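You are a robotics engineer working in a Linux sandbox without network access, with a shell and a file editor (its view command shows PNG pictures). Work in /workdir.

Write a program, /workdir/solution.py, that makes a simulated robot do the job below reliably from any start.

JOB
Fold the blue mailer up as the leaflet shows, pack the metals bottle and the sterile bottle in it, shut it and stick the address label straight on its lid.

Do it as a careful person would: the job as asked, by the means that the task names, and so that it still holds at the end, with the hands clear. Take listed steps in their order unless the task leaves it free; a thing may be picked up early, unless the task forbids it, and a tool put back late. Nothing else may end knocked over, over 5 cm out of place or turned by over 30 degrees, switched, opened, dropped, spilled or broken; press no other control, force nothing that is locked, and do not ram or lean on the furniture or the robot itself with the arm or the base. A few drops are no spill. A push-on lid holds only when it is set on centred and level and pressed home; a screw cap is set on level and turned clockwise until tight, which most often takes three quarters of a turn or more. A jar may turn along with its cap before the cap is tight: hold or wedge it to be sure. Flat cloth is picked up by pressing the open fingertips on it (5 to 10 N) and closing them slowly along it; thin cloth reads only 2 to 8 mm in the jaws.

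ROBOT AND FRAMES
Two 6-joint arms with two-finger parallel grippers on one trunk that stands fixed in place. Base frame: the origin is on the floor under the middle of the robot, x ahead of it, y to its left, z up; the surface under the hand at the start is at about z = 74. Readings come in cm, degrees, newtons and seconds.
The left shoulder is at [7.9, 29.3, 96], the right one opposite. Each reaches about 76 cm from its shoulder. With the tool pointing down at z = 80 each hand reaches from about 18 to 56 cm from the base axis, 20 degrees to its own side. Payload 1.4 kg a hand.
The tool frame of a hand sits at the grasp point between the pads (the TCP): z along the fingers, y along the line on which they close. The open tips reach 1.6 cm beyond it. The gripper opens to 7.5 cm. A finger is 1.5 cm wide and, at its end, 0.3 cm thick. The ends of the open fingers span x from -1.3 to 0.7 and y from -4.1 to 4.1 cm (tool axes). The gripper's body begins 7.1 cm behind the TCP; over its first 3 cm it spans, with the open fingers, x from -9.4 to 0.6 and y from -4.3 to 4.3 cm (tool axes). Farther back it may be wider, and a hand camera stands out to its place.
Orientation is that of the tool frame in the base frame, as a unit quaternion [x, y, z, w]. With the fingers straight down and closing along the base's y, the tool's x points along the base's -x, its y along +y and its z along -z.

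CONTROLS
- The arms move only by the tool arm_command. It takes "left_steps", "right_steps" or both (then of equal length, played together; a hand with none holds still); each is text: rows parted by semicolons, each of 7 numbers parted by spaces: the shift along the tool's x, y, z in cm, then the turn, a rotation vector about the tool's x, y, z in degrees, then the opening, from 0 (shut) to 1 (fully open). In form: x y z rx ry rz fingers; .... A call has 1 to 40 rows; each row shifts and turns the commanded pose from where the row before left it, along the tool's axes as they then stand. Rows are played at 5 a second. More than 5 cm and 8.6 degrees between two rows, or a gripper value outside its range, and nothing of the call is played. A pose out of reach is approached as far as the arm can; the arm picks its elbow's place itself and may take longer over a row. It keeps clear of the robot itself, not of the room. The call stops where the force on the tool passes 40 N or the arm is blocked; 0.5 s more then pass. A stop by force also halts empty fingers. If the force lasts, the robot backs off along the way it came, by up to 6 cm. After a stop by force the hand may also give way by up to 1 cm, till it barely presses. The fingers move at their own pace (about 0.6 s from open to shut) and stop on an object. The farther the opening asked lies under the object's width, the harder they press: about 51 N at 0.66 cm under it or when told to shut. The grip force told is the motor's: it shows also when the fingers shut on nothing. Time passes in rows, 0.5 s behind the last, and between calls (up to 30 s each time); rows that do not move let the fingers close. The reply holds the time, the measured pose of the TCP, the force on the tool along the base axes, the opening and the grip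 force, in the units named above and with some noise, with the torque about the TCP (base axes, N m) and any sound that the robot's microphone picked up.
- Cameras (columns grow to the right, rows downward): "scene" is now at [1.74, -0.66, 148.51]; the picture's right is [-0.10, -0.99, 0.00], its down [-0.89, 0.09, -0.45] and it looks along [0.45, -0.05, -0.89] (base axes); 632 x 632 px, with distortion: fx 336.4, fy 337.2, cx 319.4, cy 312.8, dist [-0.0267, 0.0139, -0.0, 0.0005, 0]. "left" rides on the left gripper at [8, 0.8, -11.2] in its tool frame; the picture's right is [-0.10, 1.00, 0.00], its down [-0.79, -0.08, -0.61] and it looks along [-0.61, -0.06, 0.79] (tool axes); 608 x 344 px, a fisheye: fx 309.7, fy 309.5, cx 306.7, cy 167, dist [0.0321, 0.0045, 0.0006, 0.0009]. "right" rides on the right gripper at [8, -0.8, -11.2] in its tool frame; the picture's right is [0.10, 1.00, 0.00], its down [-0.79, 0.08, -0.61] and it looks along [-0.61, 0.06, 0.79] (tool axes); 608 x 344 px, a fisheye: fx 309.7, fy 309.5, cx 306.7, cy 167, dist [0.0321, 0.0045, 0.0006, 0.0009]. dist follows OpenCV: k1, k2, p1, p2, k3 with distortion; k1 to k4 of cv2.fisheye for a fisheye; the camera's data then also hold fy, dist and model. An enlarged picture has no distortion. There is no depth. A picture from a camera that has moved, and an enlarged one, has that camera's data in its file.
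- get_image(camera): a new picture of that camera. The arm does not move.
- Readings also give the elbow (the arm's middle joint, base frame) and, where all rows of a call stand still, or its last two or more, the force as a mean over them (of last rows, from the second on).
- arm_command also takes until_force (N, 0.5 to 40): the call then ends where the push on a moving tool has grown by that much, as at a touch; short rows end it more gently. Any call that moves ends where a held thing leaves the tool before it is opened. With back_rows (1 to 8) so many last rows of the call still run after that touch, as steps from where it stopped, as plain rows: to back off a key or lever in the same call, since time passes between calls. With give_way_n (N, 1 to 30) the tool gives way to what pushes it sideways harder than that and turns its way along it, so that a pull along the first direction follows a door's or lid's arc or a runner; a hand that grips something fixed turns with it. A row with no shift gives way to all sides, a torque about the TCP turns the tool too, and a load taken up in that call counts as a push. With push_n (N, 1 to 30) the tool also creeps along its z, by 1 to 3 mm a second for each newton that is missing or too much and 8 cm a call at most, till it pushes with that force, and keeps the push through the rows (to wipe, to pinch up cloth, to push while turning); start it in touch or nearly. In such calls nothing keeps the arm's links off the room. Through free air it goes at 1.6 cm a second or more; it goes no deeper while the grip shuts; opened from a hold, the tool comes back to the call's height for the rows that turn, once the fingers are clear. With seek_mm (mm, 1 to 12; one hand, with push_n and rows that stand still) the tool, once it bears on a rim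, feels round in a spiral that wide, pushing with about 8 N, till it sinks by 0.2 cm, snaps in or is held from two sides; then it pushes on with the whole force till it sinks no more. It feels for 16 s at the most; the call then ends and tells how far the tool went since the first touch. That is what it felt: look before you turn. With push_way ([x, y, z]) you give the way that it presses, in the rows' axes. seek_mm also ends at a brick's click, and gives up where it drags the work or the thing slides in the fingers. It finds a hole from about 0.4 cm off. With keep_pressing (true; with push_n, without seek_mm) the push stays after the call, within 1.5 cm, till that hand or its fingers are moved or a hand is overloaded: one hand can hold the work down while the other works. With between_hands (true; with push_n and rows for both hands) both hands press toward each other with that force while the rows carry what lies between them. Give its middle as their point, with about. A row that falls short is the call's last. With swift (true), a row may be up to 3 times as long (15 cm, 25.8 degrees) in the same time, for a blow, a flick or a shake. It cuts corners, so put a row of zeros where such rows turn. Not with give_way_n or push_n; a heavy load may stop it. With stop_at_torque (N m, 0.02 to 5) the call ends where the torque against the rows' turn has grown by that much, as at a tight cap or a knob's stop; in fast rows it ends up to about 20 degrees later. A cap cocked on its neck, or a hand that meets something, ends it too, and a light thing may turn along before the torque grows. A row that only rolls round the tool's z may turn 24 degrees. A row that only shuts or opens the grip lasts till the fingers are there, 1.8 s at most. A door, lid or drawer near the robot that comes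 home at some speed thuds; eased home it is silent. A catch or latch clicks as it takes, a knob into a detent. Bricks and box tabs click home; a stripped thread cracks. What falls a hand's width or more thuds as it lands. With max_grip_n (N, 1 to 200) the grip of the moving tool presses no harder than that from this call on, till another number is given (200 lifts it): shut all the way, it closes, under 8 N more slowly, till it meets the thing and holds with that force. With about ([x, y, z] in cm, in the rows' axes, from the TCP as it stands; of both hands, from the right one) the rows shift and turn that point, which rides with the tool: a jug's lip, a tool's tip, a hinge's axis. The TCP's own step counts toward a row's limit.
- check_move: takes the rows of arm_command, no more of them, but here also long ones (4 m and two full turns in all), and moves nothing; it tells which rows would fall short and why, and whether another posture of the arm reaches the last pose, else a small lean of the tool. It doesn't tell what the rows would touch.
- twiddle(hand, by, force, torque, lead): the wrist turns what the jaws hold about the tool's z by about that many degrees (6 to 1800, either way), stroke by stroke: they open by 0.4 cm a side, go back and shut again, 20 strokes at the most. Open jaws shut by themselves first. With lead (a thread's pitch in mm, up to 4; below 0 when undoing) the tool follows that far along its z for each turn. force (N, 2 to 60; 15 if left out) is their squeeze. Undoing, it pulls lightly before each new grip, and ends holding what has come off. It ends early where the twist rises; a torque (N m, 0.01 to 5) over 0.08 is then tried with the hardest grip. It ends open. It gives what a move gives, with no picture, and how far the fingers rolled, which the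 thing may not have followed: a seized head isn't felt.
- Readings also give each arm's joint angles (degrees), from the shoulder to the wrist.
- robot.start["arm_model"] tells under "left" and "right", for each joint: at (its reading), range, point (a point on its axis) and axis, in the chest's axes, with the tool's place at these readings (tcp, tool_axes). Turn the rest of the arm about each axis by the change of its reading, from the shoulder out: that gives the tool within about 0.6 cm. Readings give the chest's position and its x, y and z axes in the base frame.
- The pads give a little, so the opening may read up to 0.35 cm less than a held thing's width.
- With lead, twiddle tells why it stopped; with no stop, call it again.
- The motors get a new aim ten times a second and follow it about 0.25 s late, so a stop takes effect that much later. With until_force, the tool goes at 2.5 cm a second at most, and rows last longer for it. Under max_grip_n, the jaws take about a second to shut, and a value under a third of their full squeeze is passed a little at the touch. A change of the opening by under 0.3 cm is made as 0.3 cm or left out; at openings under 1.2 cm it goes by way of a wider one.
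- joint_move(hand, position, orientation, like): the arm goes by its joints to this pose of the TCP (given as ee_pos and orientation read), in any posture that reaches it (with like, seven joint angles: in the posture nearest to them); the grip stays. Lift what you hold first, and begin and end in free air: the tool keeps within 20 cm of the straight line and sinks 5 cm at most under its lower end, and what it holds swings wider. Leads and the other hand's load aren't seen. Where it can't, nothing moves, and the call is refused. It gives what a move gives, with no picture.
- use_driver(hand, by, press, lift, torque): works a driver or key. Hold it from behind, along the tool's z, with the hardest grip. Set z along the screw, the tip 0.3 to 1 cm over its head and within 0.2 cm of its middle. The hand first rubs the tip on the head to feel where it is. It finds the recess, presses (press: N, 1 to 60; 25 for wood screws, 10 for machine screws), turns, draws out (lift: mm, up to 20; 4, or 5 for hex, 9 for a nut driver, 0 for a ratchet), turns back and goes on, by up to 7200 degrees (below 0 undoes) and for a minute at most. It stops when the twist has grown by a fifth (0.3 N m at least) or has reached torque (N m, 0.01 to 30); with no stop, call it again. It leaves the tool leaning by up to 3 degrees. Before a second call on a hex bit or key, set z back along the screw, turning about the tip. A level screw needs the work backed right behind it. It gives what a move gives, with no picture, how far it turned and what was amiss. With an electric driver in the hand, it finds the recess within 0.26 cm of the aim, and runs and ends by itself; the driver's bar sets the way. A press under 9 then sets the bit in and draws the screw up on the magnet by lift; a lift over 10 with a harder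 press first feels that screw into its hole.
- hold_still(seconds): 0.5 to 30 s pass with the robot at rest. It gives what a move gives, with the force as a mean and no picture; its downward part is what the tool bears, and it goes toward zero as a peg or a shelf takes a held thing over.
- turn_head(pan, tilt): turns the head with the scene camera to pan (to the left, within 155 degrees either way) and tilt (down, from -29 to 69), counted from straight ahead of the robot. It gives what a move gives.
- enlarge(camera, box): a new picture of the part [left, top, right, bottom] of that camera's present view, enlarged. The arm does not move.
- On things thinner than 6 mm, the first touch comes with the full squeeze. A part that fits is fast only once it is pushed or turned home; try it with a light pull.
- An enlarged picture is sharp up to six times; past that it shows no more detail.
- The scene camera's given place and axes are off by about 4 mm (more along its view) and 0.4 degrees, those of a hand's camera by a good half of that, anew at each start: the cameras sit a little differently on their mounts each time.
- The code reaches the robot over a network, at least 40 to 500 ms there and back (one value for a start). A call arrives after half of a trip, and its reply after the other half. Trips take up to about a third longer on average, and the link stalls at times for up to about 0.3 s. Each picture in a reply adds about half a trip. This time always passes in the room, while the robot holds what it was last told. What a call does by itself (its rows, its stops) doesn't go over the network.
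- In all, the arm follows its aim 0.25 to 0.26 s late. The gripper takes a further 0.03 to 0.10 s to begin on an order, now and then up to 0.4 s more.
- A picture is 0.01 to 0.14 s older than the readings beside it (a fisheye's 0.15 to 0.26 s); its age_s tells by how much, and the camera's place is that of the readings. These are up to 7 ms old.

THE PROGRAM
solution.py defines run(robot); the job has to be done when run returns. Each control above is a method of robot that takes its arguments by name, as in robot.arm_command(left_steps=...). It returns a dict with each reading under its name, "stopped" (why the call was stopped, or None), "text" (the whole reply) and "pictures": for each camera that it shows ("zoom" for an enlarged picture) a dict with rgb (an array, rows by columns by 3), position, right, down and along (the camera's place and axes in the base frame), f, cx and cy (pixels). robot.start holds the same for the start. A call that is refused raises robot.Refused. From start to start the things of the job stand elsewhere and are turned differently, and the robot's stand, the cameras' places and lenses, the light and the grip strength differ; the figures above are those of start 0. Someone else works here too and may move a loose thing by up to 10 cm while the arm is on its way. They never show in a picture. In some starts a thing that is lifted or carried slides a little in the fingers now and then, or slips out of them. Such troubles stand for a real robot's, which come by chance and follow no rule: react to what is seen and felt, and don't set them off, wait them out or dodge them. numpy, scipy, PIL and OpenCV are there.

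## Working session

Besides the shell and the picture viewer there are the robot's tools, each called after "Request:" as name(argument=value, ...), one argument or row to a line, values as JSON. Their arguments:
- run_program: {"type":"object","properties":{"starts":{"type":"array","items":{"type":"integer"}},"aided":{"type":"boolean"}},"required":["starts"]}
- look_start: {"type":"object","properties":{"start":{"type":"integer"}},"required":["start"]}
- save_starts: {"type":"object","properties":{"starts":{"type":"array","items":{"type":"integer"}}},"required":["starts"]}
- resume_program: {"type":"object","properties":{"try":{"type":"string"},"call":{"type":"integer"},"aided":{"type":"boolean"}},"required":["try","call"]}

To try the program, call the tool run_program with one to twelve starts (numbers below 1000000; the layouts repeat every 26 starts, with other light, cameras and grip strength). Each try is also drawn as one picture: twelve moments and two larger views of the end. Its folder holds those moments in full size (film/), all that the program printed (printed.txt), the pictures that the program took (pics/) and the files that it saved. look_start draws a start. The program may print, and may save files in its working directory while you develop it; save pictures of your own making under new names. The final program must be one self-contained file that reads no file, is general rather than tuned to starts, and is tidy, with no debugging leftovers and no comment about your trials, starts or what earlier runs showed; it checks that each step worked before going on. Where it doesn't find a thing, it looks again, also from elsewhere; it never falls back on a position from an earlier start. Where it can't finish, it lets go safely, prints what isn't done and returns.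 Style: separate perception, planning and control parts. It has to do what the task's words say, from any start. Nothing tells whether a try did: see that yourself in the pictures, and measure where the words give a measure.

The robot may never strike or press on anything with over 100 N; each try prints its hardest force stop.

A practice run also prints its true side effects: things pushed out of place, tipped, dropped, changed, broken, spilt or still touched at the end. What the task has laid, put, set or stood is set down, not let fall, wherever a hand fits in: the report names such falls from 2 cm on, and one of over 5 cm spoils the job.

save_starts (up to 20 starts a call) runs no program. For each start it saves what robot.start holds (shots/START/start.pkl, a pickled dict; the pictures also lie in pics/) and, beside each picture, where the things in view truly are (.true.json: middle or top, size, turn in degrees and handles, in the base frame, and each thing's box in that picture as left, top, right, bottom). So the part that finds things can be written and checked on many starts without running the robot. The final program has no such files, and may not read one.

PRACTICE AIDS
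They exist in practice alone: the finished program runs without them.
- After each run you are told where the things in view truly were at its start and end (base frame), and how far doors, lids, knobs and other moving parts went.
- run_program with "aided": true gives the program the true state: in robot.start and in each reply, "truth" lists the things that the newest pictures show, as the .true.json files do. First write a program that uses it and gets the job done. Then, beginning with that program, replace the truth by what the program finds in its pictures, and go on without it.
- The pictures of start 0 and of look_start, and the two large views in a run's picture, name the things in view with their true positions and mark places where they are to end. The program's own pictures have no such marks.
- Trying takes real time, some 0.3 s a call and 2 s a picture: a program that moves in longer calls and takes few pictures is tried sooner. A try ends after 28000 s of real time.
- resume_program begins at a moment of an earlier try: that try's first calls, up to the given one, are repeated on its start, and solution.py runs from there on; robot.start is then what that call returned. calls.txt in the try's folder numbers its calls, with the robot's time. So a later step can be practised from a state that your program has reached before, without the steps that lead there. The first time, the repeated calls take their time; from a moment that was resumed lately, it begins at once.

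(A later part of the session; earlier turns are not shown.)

```bash
cd /workdir && ls && ls p exp runs | head -100 && cat b.sh && cat p/10_geometry.py
```

```text
__pycache__
b.sh
cal.txt
calres.pkl
chk.py
dev.py
exp
geo.py
lay.py
mont.py
p
pics
rect.py
runs
self.pkl
sheet.py
shots
solution.py
src
start0
t1.py
t2.py
t3.py
t4.py
t5.py
t6.py
t7.py
t8.py
v
exp:
e1.py
e10.py
e11.py
e12.py
e13.py
e2.py
e3.py
e4.py
e5.py
e6.py
e7.py
e8.py
e9.py
f1.py
f2.py
f3.py
f4.py
f5.py

p:
10_geometry.py
30_planning.py
40_control.py
50_job.py

runs:
003_start0
004_start19
005_start20
006_start20
007_start20
008_start20
009_start20
010_start20
011_start20
012_start20
012_start3
013_start13
013_start20
014_start13
014_start20
015_start20
016_start20
017_start20
018_start20
019_start20
020_start12
021_start20
022_start20
023_start20
024_start20
025_start20
026_start20
027_start20
028_start20
029_start20
030_start20
031_start20
032_start20
033_start20
#!/bin/bash
cat p/[0-9]*.py dev.py "$@" > solution.py; python3 -m py_compile solution.py; date
"""Folds a roll-end mailer, packs two bottles in it, shuts it and labels it.

The file has five parts: geometry and models, perception, planning, control, and the job itself.
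Lengths are in cm, angles in degrees and forces in N. Places on the mailer are (u, v, w): u runs along the
base to its right end, v from the front wall to the lid, and w upward.
"""
import itertools

import cv2
import numpy as np
from scipy.ndimage import distance_transform_edt, map_coordinates
from scipy.optimize import least_squares
from scipy.spatial.transform import Rotation

# ======================================================================================================
# Geometry and models
# ======================================================================================================

X, Y, Z = np.eye(3)
TABLE = 74.0
HANDS = ('left', 'right')
SIDE = {'left': -1, 'right': 1}
OTHER = {'left': 'right', 'right': 'left'}
TIP = 1.6
JAW = 7.5


def unit(v):
    v = np.asarray(v, float)
    return v / np.linalg.norm(v)


def sin(degrees):
    return np.sin(np.radians(degrees))


def cos(degrees):
    return np.cos(np.radians(degrees))


def wrap(degrees, period=360.0):
    return (degrees + period / 2) % period - period / 2


def rot(axis, degrees):
    x, y, z = unit(axis)
    k = np.array([[0, -z, y], [z, 0, -x], [-y, x, 0]])
    return np.eye(3) + sin(degrees) * k + (1 - cos(degrees)) * k @ k


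def turn_of(rotvec):
    return Rotation.from_rotvec(np.radians(rotvec)).as_matrix()


def rotvec_of(matrix):
    return np.degrees(Rotation.from_matrix(matrix).as_rotvec())


def angle_about(axis, a, b):
    """The signed angle that turns a to b, seen along the axis."""
    return np.degrees(np.arctan2(axis @ np.cross(a, b), a @ b - (a @ axis) * (b @ axis)))


def attitude(hand, inward=0.0, forward=0.0, roll=0.0):
    """Tool axes in (u, v, w), mirrored for the two hands.

    With all angles zero the fingers point down, the jaws close along u and the camera faces the robot. Roll
    turns the camera to the hand's outer side; then the fingers swing toward the middle and toward the lid.
    """
    side = SIDE[hand]
    down = np.column_stack([-Y, -X, -Z])
    return rot(X, forward) @ rot(Y, side * inward) @ rot(Z, side * roll) @ down


def _mirrored(half):
    return half + [(-u, v) for u, v in half[::-1]]


def _panel_table():
    """Name -> (parent, a point of the crease, the flat direction away from the crease, outline)."""
    notch = [(-1.1, -10.3), (-.75, -9.5), (0, -9.2), (.75, -9.5), (1.1, -10.3)]
    tuck = [(8.35, 20.64), (8.35, 22.9), (8.15, 23.8), (7.7, 24.5), (7.0, 24.95), (6.1, 25.1)]
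    table = {
        'base': (None, (0, 0), (0, 0), _mirrored([(9.58, -5.3), (9.58, 5.3)])),
        'front': ('base', (0, -5.3), (0, -1), notch + _mirrored([(9.4, -10.3), (9.4, -5.3)])),
        'back': ('base', (0, 5.3), (0, 1), _mirrored([(9.4, 5.3), (9.4, 10.3)])),
        'lid': ('back', (0, 10.3), (0, 1), _mirrored([(8.78, 10.3), (8.78, 20.64)])),
        'tuck': ('lid', (0, 20.64), (0, 1), _mirrored(tuck)),
    }
    ear = [(9.35, 5.45), (13.9, 5.45), (14.3, 5.9), (14.3, 8.6), (11.8, 10.05), (9.35, 10.15)]
    wing = [(8.76, 10.4), (10, 10.85), (11.5, 12.4), (12.95, 14.9), (12.95, 18.7), (8.76, 20.2)]
    for hand, s in SIDE.items():
        parts = {
            'front ear': ('front', 9.35, [(u, -v) for u, v in ear]),
            'back ear': ('back', 9.35, ear),
            'outer': ('base', 9.58, [(9.58, -5.4), (14.58, -5.4), (14.58, 5.4), (9.58, 5.4)]),
            'top': (hand + ' outer', 14.58, [(14.58, -5.1), (15.06, -5.1), (15.06, 5.1), (14.58, 5.1)]),
            'inner': (hand + ' top', 15.06, [(15.06, -5.1), (19.97, -4.8), (19.97, 4.8), (15.06, 5.1)]),
            'wing': ('lid', 8.76, wing),
        }
        for name, (parent, crease, outline) in parts.items():
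            table[hand + ' ' + name] = (parent, (s * crease, 0), (s, 0), [(s * u, v) for u, v in outline])
    return table


PANELS = _panel_table()
CARD = 0.16


class Mailer:
    """The place and heading of the mailer's base, and the angle of each crease (0 is flat)."""

    def __init__(self, x, y, yaw, angles=None):
        self.origin = np.array([x, y, TABLE])
        self.yaw = yaw
        self.axes = rot(Z, yaw)
        self.angles = dict.fromkeys(PANELS, 0.0) | (angles or {})

    def folded(self, angles):
        return Mailer(*self.origin[:2], self.yaw, self.angles | angles)

    def moved(self, x, y, yaw):
        return Mailer(x, y, yaw, self.angles)

    def world(self, place):
        return self.origin + np.asarray(place, float) @ self.axes.T

    def local(self, point):
        return (np.asarray(point, float) - self.origin) @ self.axes

    def aim(self, place, axes, gap=None, push=(0, 0, 0)):
        return Aim(self.world(place), self.axes @ axes, gap, self.axes @ np.asarray(push, float))

    def frame(self, name):
        """Rotation and shift that take flat (u, v, 0) points of a panel's middle plane to folded (u, v, w)."""
        parent, crease, away, _ = PANELS[name]
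        if parent is None:
            return np.eye(3), Z * CARD / 2
        turn, shift = self.frame(parent)
        fold = rot((away[1], -away[0], 0), self.angles[name])
        pivot = np.array([*crease, 0.0])
        return turn @ fold, shift + turn @ (pivot - fold @ pivot)

    def on(self, name, u, v, inside=0.0):
        """Where the flat point (u, v) of a panel is, as (u, v, w); inside shifts it along the inner normal."""
        turn, shift = self.frame(name)
        return turn @ np.array([u, v, inside]) + shift

    def normal(self, name):
        return self.frame(name)[0][:, 2]

    def outline(self, name):
        turn, shift = self.frame(name)
        return self.world(np.array(PANELS[name][3]) @ turn[:, :2].T + shift)


class Chain:
    """Kinematics of one arm, from the arm model that the robot gives."""

    USED = [0, 1, 3, 4, 5, 6]

    def __init__(self, start, hand):
        model = start['arm_model'][hand]
        chest, origin = np.array(start['chest axes']).T, np.array(start['chest position'])
        self.q0 = np.array(model['at'])[self.USED]
        self.limits = np.array(model['range'])[self.USED]
        self.points = np.array(model['point'])[self.USED] @ chest.T + origin
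        self.axes = np.array([unit(chest @ axis) for axis in np.array(model['axis'])[self.USED]])
        self.p0 = chest @ np.array(model['tcp']) + origin
        self.r0 = Rotation.from_matrix(chest @ np.array(model['tool_axes']).T).as_matrix()
        self.skew = np.array([np.cross(np.eye(3), axis) for axis in self.axes])
        self.skew2 = self.skew @ self.skew
        wrist = self.points[5] + self.axes[5] * ((self.points[4] - self.points[5]) @ self.axes[5])
        self.wrist = self.r0.T @ (wrist - self.p0)

    def links(self, q):
        """The TCP, the tool's axes, and a point and the axis of each joint."""
        a = np.radians(q - self.q0)[:, None, None]
        turns = np.eye(3) + np.sin(a) * self.skew + (1 - np.cos(a)) * self.skew2
        r, t, points, axes = np.eye(3), np.zeros(3), np.empty((6, 3)), np.empty((6, 3))
        for i in range(6):
            points[i], axes[i] = r @ self.points[i] + t, r @ self.axes[i]
            r = r @ turns[i]
            t = points[i] - r @ self.points[i]
        return r @ self.p0 + t, r @ self.r0, points, axes

    def pose(self, q):
        return self.links(q)[:2]

    def jacobian(self, q):
        p, r, points, axes = self.links(q)
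        return p, r, np.vstack([np.cross(axes, p - points).T, axes.T])

    def closed_form(self, p, r):
        """Elbow-up joint angles for a pose, and how many degrees they keep from the nearest limit."""
        pts, ax = self.points, self.axes
        wrist0 = self.p0 + self.r0 @ self.wrist
        wrist = p + r @ self.wrist
        d = np.zeros(6)
        d[0] = angle_about(ax[0], wrist0 - pts[0], wrist - pts[0])
        back = rot(ax[0], -d[0])
        wrist, r = pts[0] + back @ (wrist - pts[0]), back @ r
        link0, link = wrist0 - pts[3], unit(r[:, 2] - ax[1] * (r[:, 2] @ ax[1]))
        pitch = angle_about(ax[1], link0, link)
        reach = wrist - link * np.linalg.norm(link0) - pts[1]
        upper, fore = pts[2] - pts[1], pts[3] - pts[2]
        a, b = np.linalg.norm(upper), np.linalg.norm(fore)
        bend = (reach @ reach - a * a - b * b) / (2 * a * b)
        bend0 = angle_about(ax[1], upper, fore)
        elbow = np.copysign(np.degrees(np.arccos(np.clip(bend, -1, 1))), bend0) - bend0
        d[1] = angle_about(ax[1], upper + rot(ax[1], elbow) @ fore, reach)
        d[2] = elbow * np.sign(ax[2] @ ax[1])
        d[3] = wrap(pitch - d[1] - elbow) * np.sign(ax[3] @ ax[1])
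        r = rot(ax[1], -pitch) @ r
        d[4] = angle_about(ax[4], self.r0[:, 2], r[:, 2])
        d[5] = angle_about(ax[5], self.r0[:, 0], rot(ax[4], -d[4]) @ r[:, 0])
        middle = self.limits.mean(1)
        q = middle + wrap(self.q0 + d - middle)
        spare = np.minimum(q - self.limits[:, 0], self.limits[:, 1] - q).min()
        return q, min(spare, (0.95 - bend) * 100)

    def load(self, q):
        """Roughly the torque (N m) that the arm's weight puts on each joint, beyond that of a usual posture."""
        p, r, points, axes = self.links(q)
        masses = [(1, 1.4, points[1:3].mean(0)), (2, 1.0, points[2:4].mean(0)), (3, .45, points[4]),
                  (4, .4, points[5]), (5, .7, p + r @ np.array([-4, 0, -9.0]))]
        torque = -np.array([0, 11, 5.4, .5, 0, 0])
        for joint, mass, centre in masses:
            arms = (centre - points[:joint + 1]) / 100
            torque[:joint + 1] += 9.81 * mass * (arms[:, 0] * axes[:joint + 1, 1] - arms[:, 1] * axes[:joint + 1, 0])
        return torque

    def solve(self, p, r, q):
        """Joint angles near q for a pose, and the distance that is left."""
        weight = np.array([1, 1, 1, 15, 15, 15.0])
        for _ in range(30):
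            at, axes, jac = self.jacobian(q)
            error = np.r_[p - at, np.radians(rotvec_of(r @ axes.T))] * weight
            if np.abs(error).max() < 2e-3:
                break
            jac = jac * weight[:, None]
            step = np.degrees(np.linalg.solve(jac.T @ jac + 0.05 * np.eye(6), jac.T @ error))
            q = np.clip(q + step * min(1, 25 / np.abs(step).max()), *self.limits.T)
        return q, np.linalg.norm(error)


class Errors:
    """How an arm's true joint angles and camera mount differ from what is read.

    The 24 values are, for each joint, an offset, a give under load and half the backlash, and then a shift
    and a turn of the camera on its mount.
    """

    USUAL = np.r_[np.zeros(6), 0, .1, .15, .4, .4, 0, -.15, -.08, -.03, -.05, -.03, -.08, np.zeros(6)]
    SPREAD = np.r_[1, 1.5, 2.5, 3, 2, 2.5, 1e-3, .05, .08, .4, .4, 1e-3, [.05] * 6, [.2] * 3, [.25] * 3]

    def __init__(self, values=USUAL):
        self.values = np.array(values, float)
        self.offset, self.give, self.backlash, mount = self.values.reshape(4, 6)
        self.shift, self.turn = mount[:3], turn_of(mount[3:])

    def slack(self, load, sense):
        return self.offset + self.give * load + self.backlash * sense


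class Aim:
    """A place for the point midway between the fingertips, with the tool's axes and the jaws' gap.

    The tool is to exert the force push and, about that point, the torque twist (N cm).
    """

    def __init__(self, tip, axes, gap=None, push=(0, 0, 0), twist=(0, 0, 0)):
        self.tip, self.axes, self.gap = np.asarray(tip, float), axes, gap
        self.push, self.twist = np.asarray(push, float), np.asarray(twist, float)

    @property
    def tcp(self):
        return self.tip - TIP * self.axes[:, 2]

    def but(self, shift=(0, 0, 0), gap=None, push=(0, 0, 0)):
        """This aim, shifted, and with no force unless one is given."""
        return Aim(self.tip + shift, self.axes, self.gap if gap is None else gap, push)

    def with_gap(self, gap):
        return Aim(self.tip, self.axes, gap, self.push, self.twist)

    def toward(self, other, part):
        def mix(name):
            return getattr(self, name) * (1 - part) + getattr(other, name) * part

        axes = self.axes @ turn_of(part * rotvec_of(self.axes.T @ other.axes))
        return Aim(mix('tip'), axes, mix('gap'), mix('push'), mix('twist'))
```

```bash
cd /workdir && cat p/30_planning.py p/40_control.py
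```

```text
# ======================================================================================================
# Planning
# ======================================================================================================

def standoff(axes, normal):
    """How far the middle of shut fingertips is from a plane that their corner touches."""
    return 0.6 * abs(axes[:, 0] @ normal) + 0.22 * abs(axes[:, 1] @ normal)


def rest_aim(mailer, hand):
    """A place beside and above the mailer where a hand waits."""
    return mailer.aim((SIDE[hand] * 24, -6, 17), attitude(hand, 20, 10, 30))


def pin_aim(mailer, hand, u, v, gap, lean=30):
    """Two fingertips standing on a flat panel, one behind the other."""
    axes = attitude(hand, lean, 0, 90)
    return mailer.aim((SIDE[hand] * u, v, CARD + standoff(axes, Z)), axes, gap)


def sweep(mailer, hand, name, keys, follow=None):
    """Aims for shut fingers that push a panel round its crease.

    Each key holds the panel's angle, the flat place (u, v) that is touched, and the tool's attitude; u is
    counted toward the hand's own side. Follow names the panel that is touched, if it is another one.
    """
    keys, aims = np.array(keys, float), []
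    angles = np.unique(np.r_[np.arange(keys[0, 0], keys[-1, 0], 6), keys[-1, 0]])
    for angle in angles:
        u, v, *lean = [np.interp(angle, keys[:, 0], column) for column in keys[:, 1:].T]
        state, axes = mailer.folded({name: angle}), attitude(hand, *lean)
        behind = CARD / 2 + standoff(axes, state.normal(follow or name))
        place = state.on(follow or name, SIDE[hand] * u, v, -behind)
        place[2] = max(place[2], standoff(axes, Z))
        aims.append(mailer.aim(place, axes, 0))
    return aims


class Prising:
    """Lifts the edge of a flat flap: one finger stands just behind its crease, the other takes the edge up."""

    def __init__(self, mailer, hand, flap, behind=0.7, lean=None):
        side = SIDE[hand]
        self.mailer = mailer
        crease, self.outward, width, self.upright = {
            'front': ((side * 2.8, -5.3, 0), -Y, 5.0, attitude(hand, 10, 0, 90)),
            'wing': ((side * 8.76, 16.2, 0), side * X, 4.19, attitude(hand, 0, 25, 0)),
            'inner': ((side * 14.58, 0, 0), side * X, 5.39, attitude(hand, 0, 0, 0)),
            'back ear': ((side * 9.35, 7.3, 0), side * X, 4.95, attitude(hand, 0, 10, 0)),
            'front ear': ((side * 9.35, -7.3, 0), side * X, 4.95, attitude(hand, 0, 0, 0)),
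        }[flap]
        if lean is not None: self.upright = attitude(hand, 0, lean, 0)
        self.width = width
        self.foot = crease - behind * self.outward + Z * (CARD + standoff(self.upright, Z))
        self.span = width + behind

    def aim(self, tilt, spread=0.0, height=0.0, press=0.0, gap=None, load=0.5):
        """Spread is the room between the edge and the outer finger; load is that finger's share of the press."""
        lift, span = rot(np.cross(self.outward, Z), tilt), self.span + spread
        aim = self.mailer.aim(self.foot + height * Z + lift @ self.outward * span / 2, lift @ self.upright,
                              span if gap is None else gap, -press * Z)
        aim.twist = np.cross(self.mailer.axes @ lift @ self.outward * span * (load - 0.5), aim.push)
        return aim


HAND_CORNERS = np.array([(x, y, z) for x in (-9.4, 0.6) for y in (-4.5, 4.5) for z in (-8.7, -12)] + [(8, 0, -12.8)])


def room(chain, aim):
    """By how many degrees the arm keeps from its limits at an aim; below zero if it would meet the robot's body."""
    corners = aim.tip + HAND_CORNERS @ aim.axes.T
    if ((corners[:, 0] < 21) & (corners[:, 2] < 89)).any():
        return -1.0
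    return chain.closed_form(aim.tcp, aim.axes)[1]


def straight_path(start, end, turn):
    """Poses of the blank on a straight slide in which it turns about its middle."""
    middle = np.array([0, 5.0, 0])
    a, b = start.world(middle), end.world(middle)
    count = int(max(np.linalg.norm(b - a) / 2, abs(turn) / 8)) + 1
    path = []
    for part in np.linspace(0, 1, count + 1):
        yaw = start.yaw + part * turn
        path.append(start.moved(*(a + part * (b - a) - rot(Z, yaw) @ middle)[:2], yaw))
    return path


def sliding_stroke(chains, path, edge):
    """The hand and aims with which two fingertips, pressed on the blank, take it farthest along a path."""
    spots = [(0, 5), (0, 0), (0, 10), (-5, 3), (5, 3), (0, -4), (0, 15), (-10, 0), (10, 0), (0, 20), (-15, 0), (15, 0)]
    best = (0, None, None)
    for lean, (u, v), hand, heading in itertools.product((0, 15, 30), spots, HANDS, range(0, 360, 30)):
        axes = rot(Z, heading) @ attitude(hand, 0, lean)
        aims, least, roll = [], 90.0, None
        for pose in path:
            aim = pose.aim((u, v, CARD + standoff(axes, Z)), axes, JAW)
            spare = room(chains[hand], aim)
            if spare < 10 or aim.tip[0] - abs(aim.axes[0, 1]) * JAW / 2 < edge + 1:
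                break
            last, roll = roll, chains[hand].closed_form(aim.tcp, aim.axes)[0][5]
            if last is not None and abs(roll - last) > 60:
                break
            aims.append(aim)
            least = min(least, spare)
        worth = len(aims) + min(least, 25) / 50 - np.hypot(u, v - 5) / 40 - lean / 150
        if len(aims) > 1 and worth > best[0]:
            best = (worth, hand, aims)
        if best[0] > len(path) + 0.3:
            break
    return best[1:]


# ======================================================================================================
# Control
# ======================================================================================================

class Trouble(Exception):
    """A step did not work."""


class Arm:
    """One arm: where it truly is, where it is aimed, and the commands that take it there.

    The joints are soft and stick, so each is commanded beyond its goal by its dead band, in the way that it
    moves, and further by the angle that makes the wanted push.
    """

    STIFFNESS = np.array([80, 80, 80, 10, 10, 10.0])

    def __init__(self, start, hand):
        self.hand, self.chain, self.errors = hand, Chain(start, hand), Errors()
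        self.bands = {1: np.array([.48, 1.4, .7, .8, .82, .85]), -1: -np.array([.38, 1.4, 1, .8, .85, .85])}
        self.sense, self.travel = np.zeros(6), np.zeros(6)
        self.read(start)
        self.command, self.goal, self.sent = self.q.copy(), self.q.copy(), self.reading
        self.aim = self.actual.but(gap=min(JAW, self.gap))

    def read(self, reply):
        def value(name):
            return reply[f'{self.hand}_{name}']

        self.reading = np.array(value('ee_pos')), Rotation.from_quat(value('orientation')).as_matrix()
        self.q = self.chain.solve(*self.reading, np.array(value('joint angles'))[Chain.USED])[0]
        self.gap, self.grip, self.force = value('opening'), value('finger_force'), np.array(value('wrist_force'))

    def slack(self, q, sense):
        return self.errors.slack(self.chain.load(q), sense)

    @property
    def actual(self):
        p, r = self.chain.pose(self.q + self.slack(self.q, self.sense))
        return Aim(p + TIP * r[:, 2], r, self.gap)

    @property
    def band(self):
        return np.where(self.sense > 0, self.bands[1], np.where(self.sense < 0, self.bands[-1], 0))

    def believe(self, errors):
        self.errors = errors
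        self.aim = self.actual.but(gap=self.aim.gap)
        self.goal = self.q.copy()

    def commands(self, way):
        """The pose to command for each aim of a way."""
        poses, turned_at = [], self.q.copy()
        self.travel = np.zeros(6)
        for aim in way:
            slack = self.slack(self.goal, self.sense / 2)
            self.goal = self.chain.solve(aim.tcp, aim.axes, self.goal + slack)[0] - slack
            step = self.goal - turned_at
            moves = np.abs(step) > 0.06
            sense = np.where(moves, np.sign(step), self.sense)
            self.travel = self.travel * (sense == self.sense) + np.abs(step) * moves
            self.sense, turned_at = sense, np.where(moves, self.goal, turned_at)
            command = self.goal + self.band - self.errors.backlash * sense / 2
            if aim.push.any():
                _, axes, jac = self.chain.jacobian(self.goal)
                wrench = np.r_[aim.push, aim.twist + np.cross(TIP * axes[:, 2], aim.push)]
                command = command + np.degrees(jac.T @ wrench / 100 / self.STIFFNESS)
            self.command = np.clip(command, self.chain.limits[:, 0] + 0.3, self.chain.limits[:, 1] - 0.3)
            poses.append((*self.chain.pose(self.command), aim.gap))
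        self.aim = way[-1]
        return poses

    def learn_bands(self, q_before):
        """After a move through free air, the lag of each joint that moved is its dead band."""
        moved = (self.travel > 0.5) & (np.abs(self.q - q_before) > 0.3)
        for sense, band in self.bands.items():
            band += 0.6 * np.clip(self.command - self.q - band, -0.6, 0.6) * (moved & (self.sense == sense))

    def lost_track(self):
        return np.abs(self.command - self.q - self.band).max() > 3.0

    def way(self, aims, speed, turn, rows):
        """One aim a row from the present aim through the given ones, easing out at the end."""
        way, last = [self.aim], self.aim
        for aim in aims:
            aim = aim.with_gap(last.gap) if aim.gap is None else aim
            count = rows or int(np.ceil(max(np.linalg.norm(aim.tcp - last.tcp) / speed,
                                            np.linalg.norm(rotvec_of(last.axes.T @ aim.axes)) / turn,
                                            np.linalg.norm(aim.push - last.push) / 4, 1) - 1e-6))
            way += [last.toward(aim, (i + 1) / count) for i in range(count)]
            last = aim
        before = Aim(way[-2].tip, way[-2].axes, last.gap, last.push, last.twist)
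        size = max(np.linalg.norm(last.tcp - before.tcp) / 0.35, np.linalg.norm(rotvec_of(before.axes.T @ last.axes)))
        parts = (.5, .8, .93) if size > 3 else (.6, .88) if size > 1.5 else ()
        return way[1:-1] + [before.toward(last, part) for part in parts] + [last]

    def swing(self, aim):
        """Aims along a straight line on which the tool turns as it would in a move by the joints."""
        start, end = self.goal + self.slack(self.goal, 0), self.chain.closed_form(aim.tcp, aim.axes)[0]
        count = int(np.abs(end - start)[3:].max() / 20) + 1
        between = [Aim(self.aim.tip + part * (aim.tip - self.aim.tip), self.chain.pose(start + part * (end - start))[1])
                   for part in np.arange(1, count) / count]
        return between + [aim]


class Body:
    """The robot's two arms and cameras."""

    FULL_GRIP = 200

    def __init__(self, robot):
        self.robot = robot
        self.arms = {hand: Arm(robot.start, hand) for hand in HANDS}
        self.reply = robot.start

    def call(self, control, **arguments):
        self.reply = getattr(self.robot, control)(**arguments)
        if 'left_ee_pos' in self.reply:
            for arm in self.arms.values():
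                arm.read(self.reply)
        return self.reply

    def move(self, aims, speed=2.0, turn=5.0, rows=None, grip=FULL_GRIP, free=False):
        """Takes each hand through its aims; speed and turn are per row. Tells whether the move ran to its end."""
        before = {hand: self.arms[hand].q.copy() for hand in aims}
        poses = {hand: self.arms[hand].commands(self.arms[hand].way(way if isinstance(way, list) else [way],
                                                                    speed, turn, rows))
                 for hand, way in aims.items()}
        if not self._play(self._in_step(poses), grip):
            for hand in aims:
                self._assume_here(self.arms[hand])
            return False
        if free:
            for hand in aims:
                arm = self.arms[hand]
                if arm.lost_track():
                    self.reset(hand)
                else:
                    arm.learn_bands(before[hand])
        return True

    def fly(self, aims, speed=3.5):
        """A move through free air, in which the tool may turn far."""
        return self.move({hand: self.arms[hand].swing(aim) for hand, aim in aims.items()}, speed, 7.5, free=True)

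    def reset(self, hand):
        """Commands the arm's present pose outright, so that the robot's aim is known again."""
        arm = self.arms[hand]
        pose = arm.reading
        try:
            self.call('joint_move', hand=hand, position=pose[0].tolist(),
                      orientation=Rotation.from_matrix(pose[1]).as_quat().tolist())
        except self.robot.Refused:
            pose = arm.chain.pose(arm.q + arm.band)
        arm.sent, arm.command = pose, arm.chain.solve(*pose, arm.q)[0]
        arm.believe(arm.errors)

    @staticmethod
    def _assume_here(arm):
        arm.sent, arm.command = arm.reading, arm.q.copy()
        arm.believe(arm.errors)

    def _in_step(self, poses):
        """The hands' poses as lists of equal length, with steps that are too long divided."""
        rows, last = {hand: [] for hand in poses}, {hand: self.arms[hand].sent for hand in poses}
        for i in range(max(map(len, poses.values()))):
            goal = {hand: way[min(i, len(way) - 1)] for hand, way in poses.items()}
            turn = {hand: rotvec_of(last[hand][1].T @ goal[hand][1]) for hand in poses}
            count = 1 + int(max(max(np.linalg.norm(goal[hand][0] - last[hand][0]) / 4.8,
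                                    np.linalg.norm(turn[hand]) / 8.3) for hand in poses))
            for hand in poses:
                (p, r), (end, _, gap) = last[hand][:2], goal[hand]
                rows[hand] += [(p + (end - p) * k / count, r @ turn_of(turn[hand] * k / count), gap)
                               for k in range(1, count + 1)]
            last = goal
        return rows

    def _play(self, rows, grip):
        for first in range(0, max(map(len, rows.values())), 40):
            steps = {}
            for hand, way in rows.items():
                arm, text = self.arms[hand], []
                for p, r, gap in way[first:first + 40]:
                    at, axes = arm.sent
                    numbers = [*axes.T @ (p - at), *rotvec_of(axes.T @ r), np.clip(gap / JAW, 0, 1)]
                    text.append(' '.join(f'{number:.4f}' for number in numbers))
                    arm.sent = p, r
                steps[hand + '_steps'] = ';'.join(text)
            if self.call('arm_command', max_grip_n=grip, **steps)['stopped']:
                return False
        return True
```

```bash
cd /workdir && cat p/50_job.py dev.py exp/f1.py exp/f5.py
```

```text
# ======================================================================================================
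# The job
# ======================================================================================================

class Job:
    def __init__(self, body):
        self.body = body
        self.mailer = None

    def rise(self, *hands, height=14.0):
        aims = {}
        for hand in hands:
            aim = self.body.arms[hand].aim
            aims[hand] = aim.but(Z * max(0.0, TABLE + height - aim.tip[2]))
        self.body.move(aims, speed=3)

    def rest(self, *hands):
        self.rise(*hands)
        self.body.fly({hand: rest_aim(self.mailer, hand) for hand in hands})

    def pin(self, hand, u, v, gap, lean=30, force=18):
        aim = pin_aim(self.mailer, hand, u, v, gap, lean)
        self.body.fly({hand: aim.but(12 * Z)})
        self.body.move({hand: aim.but(Z)}, free=True)
        self.body.move({hand: [aim, aim.but(push=-force * Z)]}, speed=0.5)

    def unpin(self, hand):
        aim = self.body.arms[hand].aim
        self.body.move({hand: [aim.but(), aim.but(12 * Z)]})

    def slide(self, path, edge):
        body = self.body
        hand, aims = sliding_stroke({hand: arm.chain for hand, arm in body.arms.items()}, path, edge)
        body.fly({hand: aims[0].but(10 * Z)})
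        body.move({hand: aims[0].but(Z)}, free=True)
        body.move({hand: [aims[0], aims[0].but(push=-5 * Z)]}, speed=0.4)
        drag = [1.5 * (b.tip - a.tip) / max(0.5, np.linalg.norm(b.tip - a.tip)) for a, b in zip(aims, aims[1:])]
        body.move({hand: [aim.but(push=pull - 5 * Z) for aim, pull in zip(aims[1:], drag)]}, speed=1, turn=4)
        body.move({hand: [aims[-1], aims[-1].but(10 * Z)]})
        return hand


# ---- dev harness ----
np.set_printoptions(precision=2, suppress=True, linewidth=170)
CAL={(20, 'right'): [0.684, -1.044, 1.87, -2.294, 1.164, 2.187, 0.0, 0.113, 0.203, -0.052, 1.178, 0.0, -0.14, -0.091, -0.015, -0.035, -0.046, -0.075, 0.41, 0.222, -0.028, -0.168, -0.443, -0.038], (20, 'left'): [-1.347, 2.25, -3.169, 5.103, 0.668, 0.339, 0.0, -0.113, 0.13, 0.786, -0.522, 0.0, -0.295, -0.111, 0.028, -0.115, -0.048, -0.213, -0.129, 0.091, 0.028, 0.034, 0.096, -0.035], (13, 'right'): [-0.743, -1.089, 3.473, -3.486, -2.152, 3.605, -0.0, 0.204, 0.337, 0.169, 1.775, 0.0, -0.09, -0.064, -0.041, -0.047, 0.091, -0.113, 0.152, -0.017, -0.424, -0.098, 0.079, 0.023], (13, 'left'): [-0.316, 0.544, 0.2, -0.013, 1.227, 2.325, -0.0, 0.099, 0.213, 0.677, 0.327, 0.0, -0.163, -0.102, -0.017, -0.045, 0.003, -0.081, -0.127, -0.007, 0.167, -0.045, -0.494, -0.018]}
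NAMES={'front wall':'front','back wall':'back','lid':'lid','tuck flap':'tuck'}
for _h in HANDS: NAMES|={_h+' front ear':_h+' front ear',_h+' back ear':_h+' back ear',_h+' outer wall':_h+' outer',_h+' wall top':_h+' top',_h+' inner wall':_h+' inner',_h+' lid wing':_h+' wing'}
import re
class DevBody(Body):
    chk=True
    def __init__(s,robot):
        Body.__init__(s,robot); s.truth={}; s.n=0; s.note(robot.start); s.scene=None
    def note(s,r):
        for t in r.get('truth',[]): t['n']=s.n; s.truth[t['name'].replace('blue mailer ','')]=t
    def call(s,c,**a):
        if c=='arm_command' and s.chk:
            t=s.robot.check_move(**{k:v for k,v in a.items() if k.endswith('steps')})['text']; s.n+=1
            if 'fall short' in t: print('SHORT',s.n,re.sub(r'row [\d, ]+ \(','(',t)[:150])
        r=Body.call(s,c,**a); s.n+=1; s.note(r)
        if r.get('stopped'): print('STOP',s.n,r['stopped'][:150])
        if 'click' in r.get('text','') or 'thud' in r.get('text',''): print('SOUND',s.n,[l for l in r['text'].split('\n') if 'click' in l or 'thud' in l][0][:100])
        return r
    def reset(s,h):
        a=s.arms[h]; print('RESET',s.n,h,(a.command-a.q-a.band).round(1)); Body.reset(s,h)
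    def true(s):
        m=s.truth['blue mailer']
        return Mailer(*m['centre'][:2],m['yaw'],{NAMES[k]:t['now'] for k,t in s.truth.items() if k in NAMES})
    def say(s,tag,*only):
        m=s.truth['blue mailer']; ab=lambda k:''.join(w[0] for w in k.split()).upper() if ' ' in k else k
        print(tag,'#%d'%s.n,m['centre'],m['yaw'],m['tilt'],' '.join('%s=%.0f%s'%(ab(NAMES[k]),t['now'],'' if t['n']==s.n else '?') for k,t in sorted(s.truth.items()) if k in NAMES and abs(t['now'])>1.5 and (not only or any(o in NAMES[k] for o in only))))
    def zoom(s,p,half=20.):
        if s.scene is None: s.scene=s.call('get_image',camera='scene')['pictures']['scene']
        c=s.scene; d=np.asarray(p,float)-c['position']; z=d@c['along']
        u=c['cx']+c['f']*(d@c['right'])/z; v=c['cy']+c['f']*(d@c['down'])/z; w=half*c['f']/z
        return s.call('enlarge',camera='scene',box=[int(u-w),int(v-w),int(u-w)+int(2*w),int(v-w)+int(2*w)])['pictures']['zoom']
def setup(robot,start=20):
    b=DevBody(robot); j=Job(b)
    for h in HANDS: b.arms[h].believe(Errors(CAL[start,h]))
    def look(tag=None,*only):
        b.zoom(j.mailer.world((0,3,3)) if j.mailer else (40,0,74),24); j.mailer=b.true()
        if tag: b.say(tag,*only)
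    j.look=look
    return b,j
def check(b,**ways):
    args={}
    for h,way in ways.items():
        p,R=b.arms[h].sent; rows=[]
        for aim in way:
            rows.append(' '.join('%.3f'%x for x in [*(R.T@(aim.tcp-p)),*rotvec_of(R.T@aim.axes),(aim.gap or 0)/7.5])); p,R=aim.tcp,aim.axes
        args[h+'_steps']=';'.join(rows)
    return b.robot.check_move(**args)
def to_middle(j,T=Mailer(40,-1,-90)):
    j.body.call('turn_head',pan=0,tilt=62); j.look(); j.rest('left','right')
    for k in range(3):
        j.rest(j.slide(straight_path(j.mailer,T,wrap(-90-j.mailer.yaw)),25)); j.look()
        if np.linalg.norm(j.mailer.origin-T.origin)<1.5: break
    j.look('slid')
def resume(robot,start=20):
    b,j=setup(robot,start); b.chk=False
    for h in HANDS: Body.reset(b,h)
    b.chk=True; b.call('turn_head',pan=0,tilt=62); j.look(); return b,j
def run(robot):
    b,j=setup(robot); to_middle(j); T=Mailer(40,-1,-90)
    for hand,flap,N,g,lean in [('right','wing',14,12,22),('left','wing',14,12,22),('right','back ear',14,12,25),('left','back ear',14,16,25),('right','inner',14,12,25),('left','inner',10,12,25),('right','front ear',14,12,0),('left','front ear',10,16,0),('right','front',14,12,None)]:
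        if np.linalg.norm(j.mailer.origin-T.origin)>2.5 or abs(j.mailer.yaw+90)>8: j.rest(j.slide(straight_path(j.mailer,T,wrap(-90-j.mailer.yaw)),25)); j.look()
        P=Prising(j.mailer,hand,flap,.6,lean); a=b.arms[hand]; names=['front'] if flap=='front' else [hand+' inner',hand+' top'] if flap=='inner' else [hand+' '+flap]
        w=(4.91 if flap=='inner' else P.width)-.75; m0=j.mailer
        def A(): m=b.true(); return '%.0f/%.2f/%.0f'%(sum(m.angles[n] for n in names),a.gap,a.grip)
        b.fly({hand:P.aim(-2,.7,8)}); b.move({hand:P.aim(-2,.7,1)},free=True); b.call('get_image',camera=hand)
        b.move({hand:[P.aim(-2,.7,0),P.aim(-2,.7,0,10)]},speed=.3); s='%s %s N%d g%d l%s'%(hand[0],flap,N,g,lean)
        a.aim=a.aim.with_gap(w); b.move({hand:P.aim(-2,.2,0,10,w)},rows=6,grip=g); s+=' '+A()
        if 'wing' in flap: b.call('enlarge',camera=hand,box=[200,50,420,200])
        W=[P.aim(t,-.3,0,N,w,max(0,.5-(t+2)/8)) for t in np.linspace(-1,34,18)]
        for k in range(3): b.move({hand:W[k*6:(k+1)*6]},rows=1,grip=g); s+=' '+A()
        b.move({hand:[P.aim(t,-.3,0,N,w,0) for t in range(32,14,-3)]+[P.aim(15,-.3,0,4,w,0)]},rows=1,grip=g); s+=' '+A()
        b.move({hand:[P.aim(15,-.3,0,0,w+1.6)]},rows=4); b.move({hand:[P.aim(15,-.3,2,0,w+1.6),P.aim(10,0,8,0,w+1.6)]}); s+=' -> '+A()
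        j.rest(hand); j.look(); print(s,(j.mailer.origin-m0.origin)[:2].round(1),j.mailer.yaw-m0.yaw)
    j.look('end')
```

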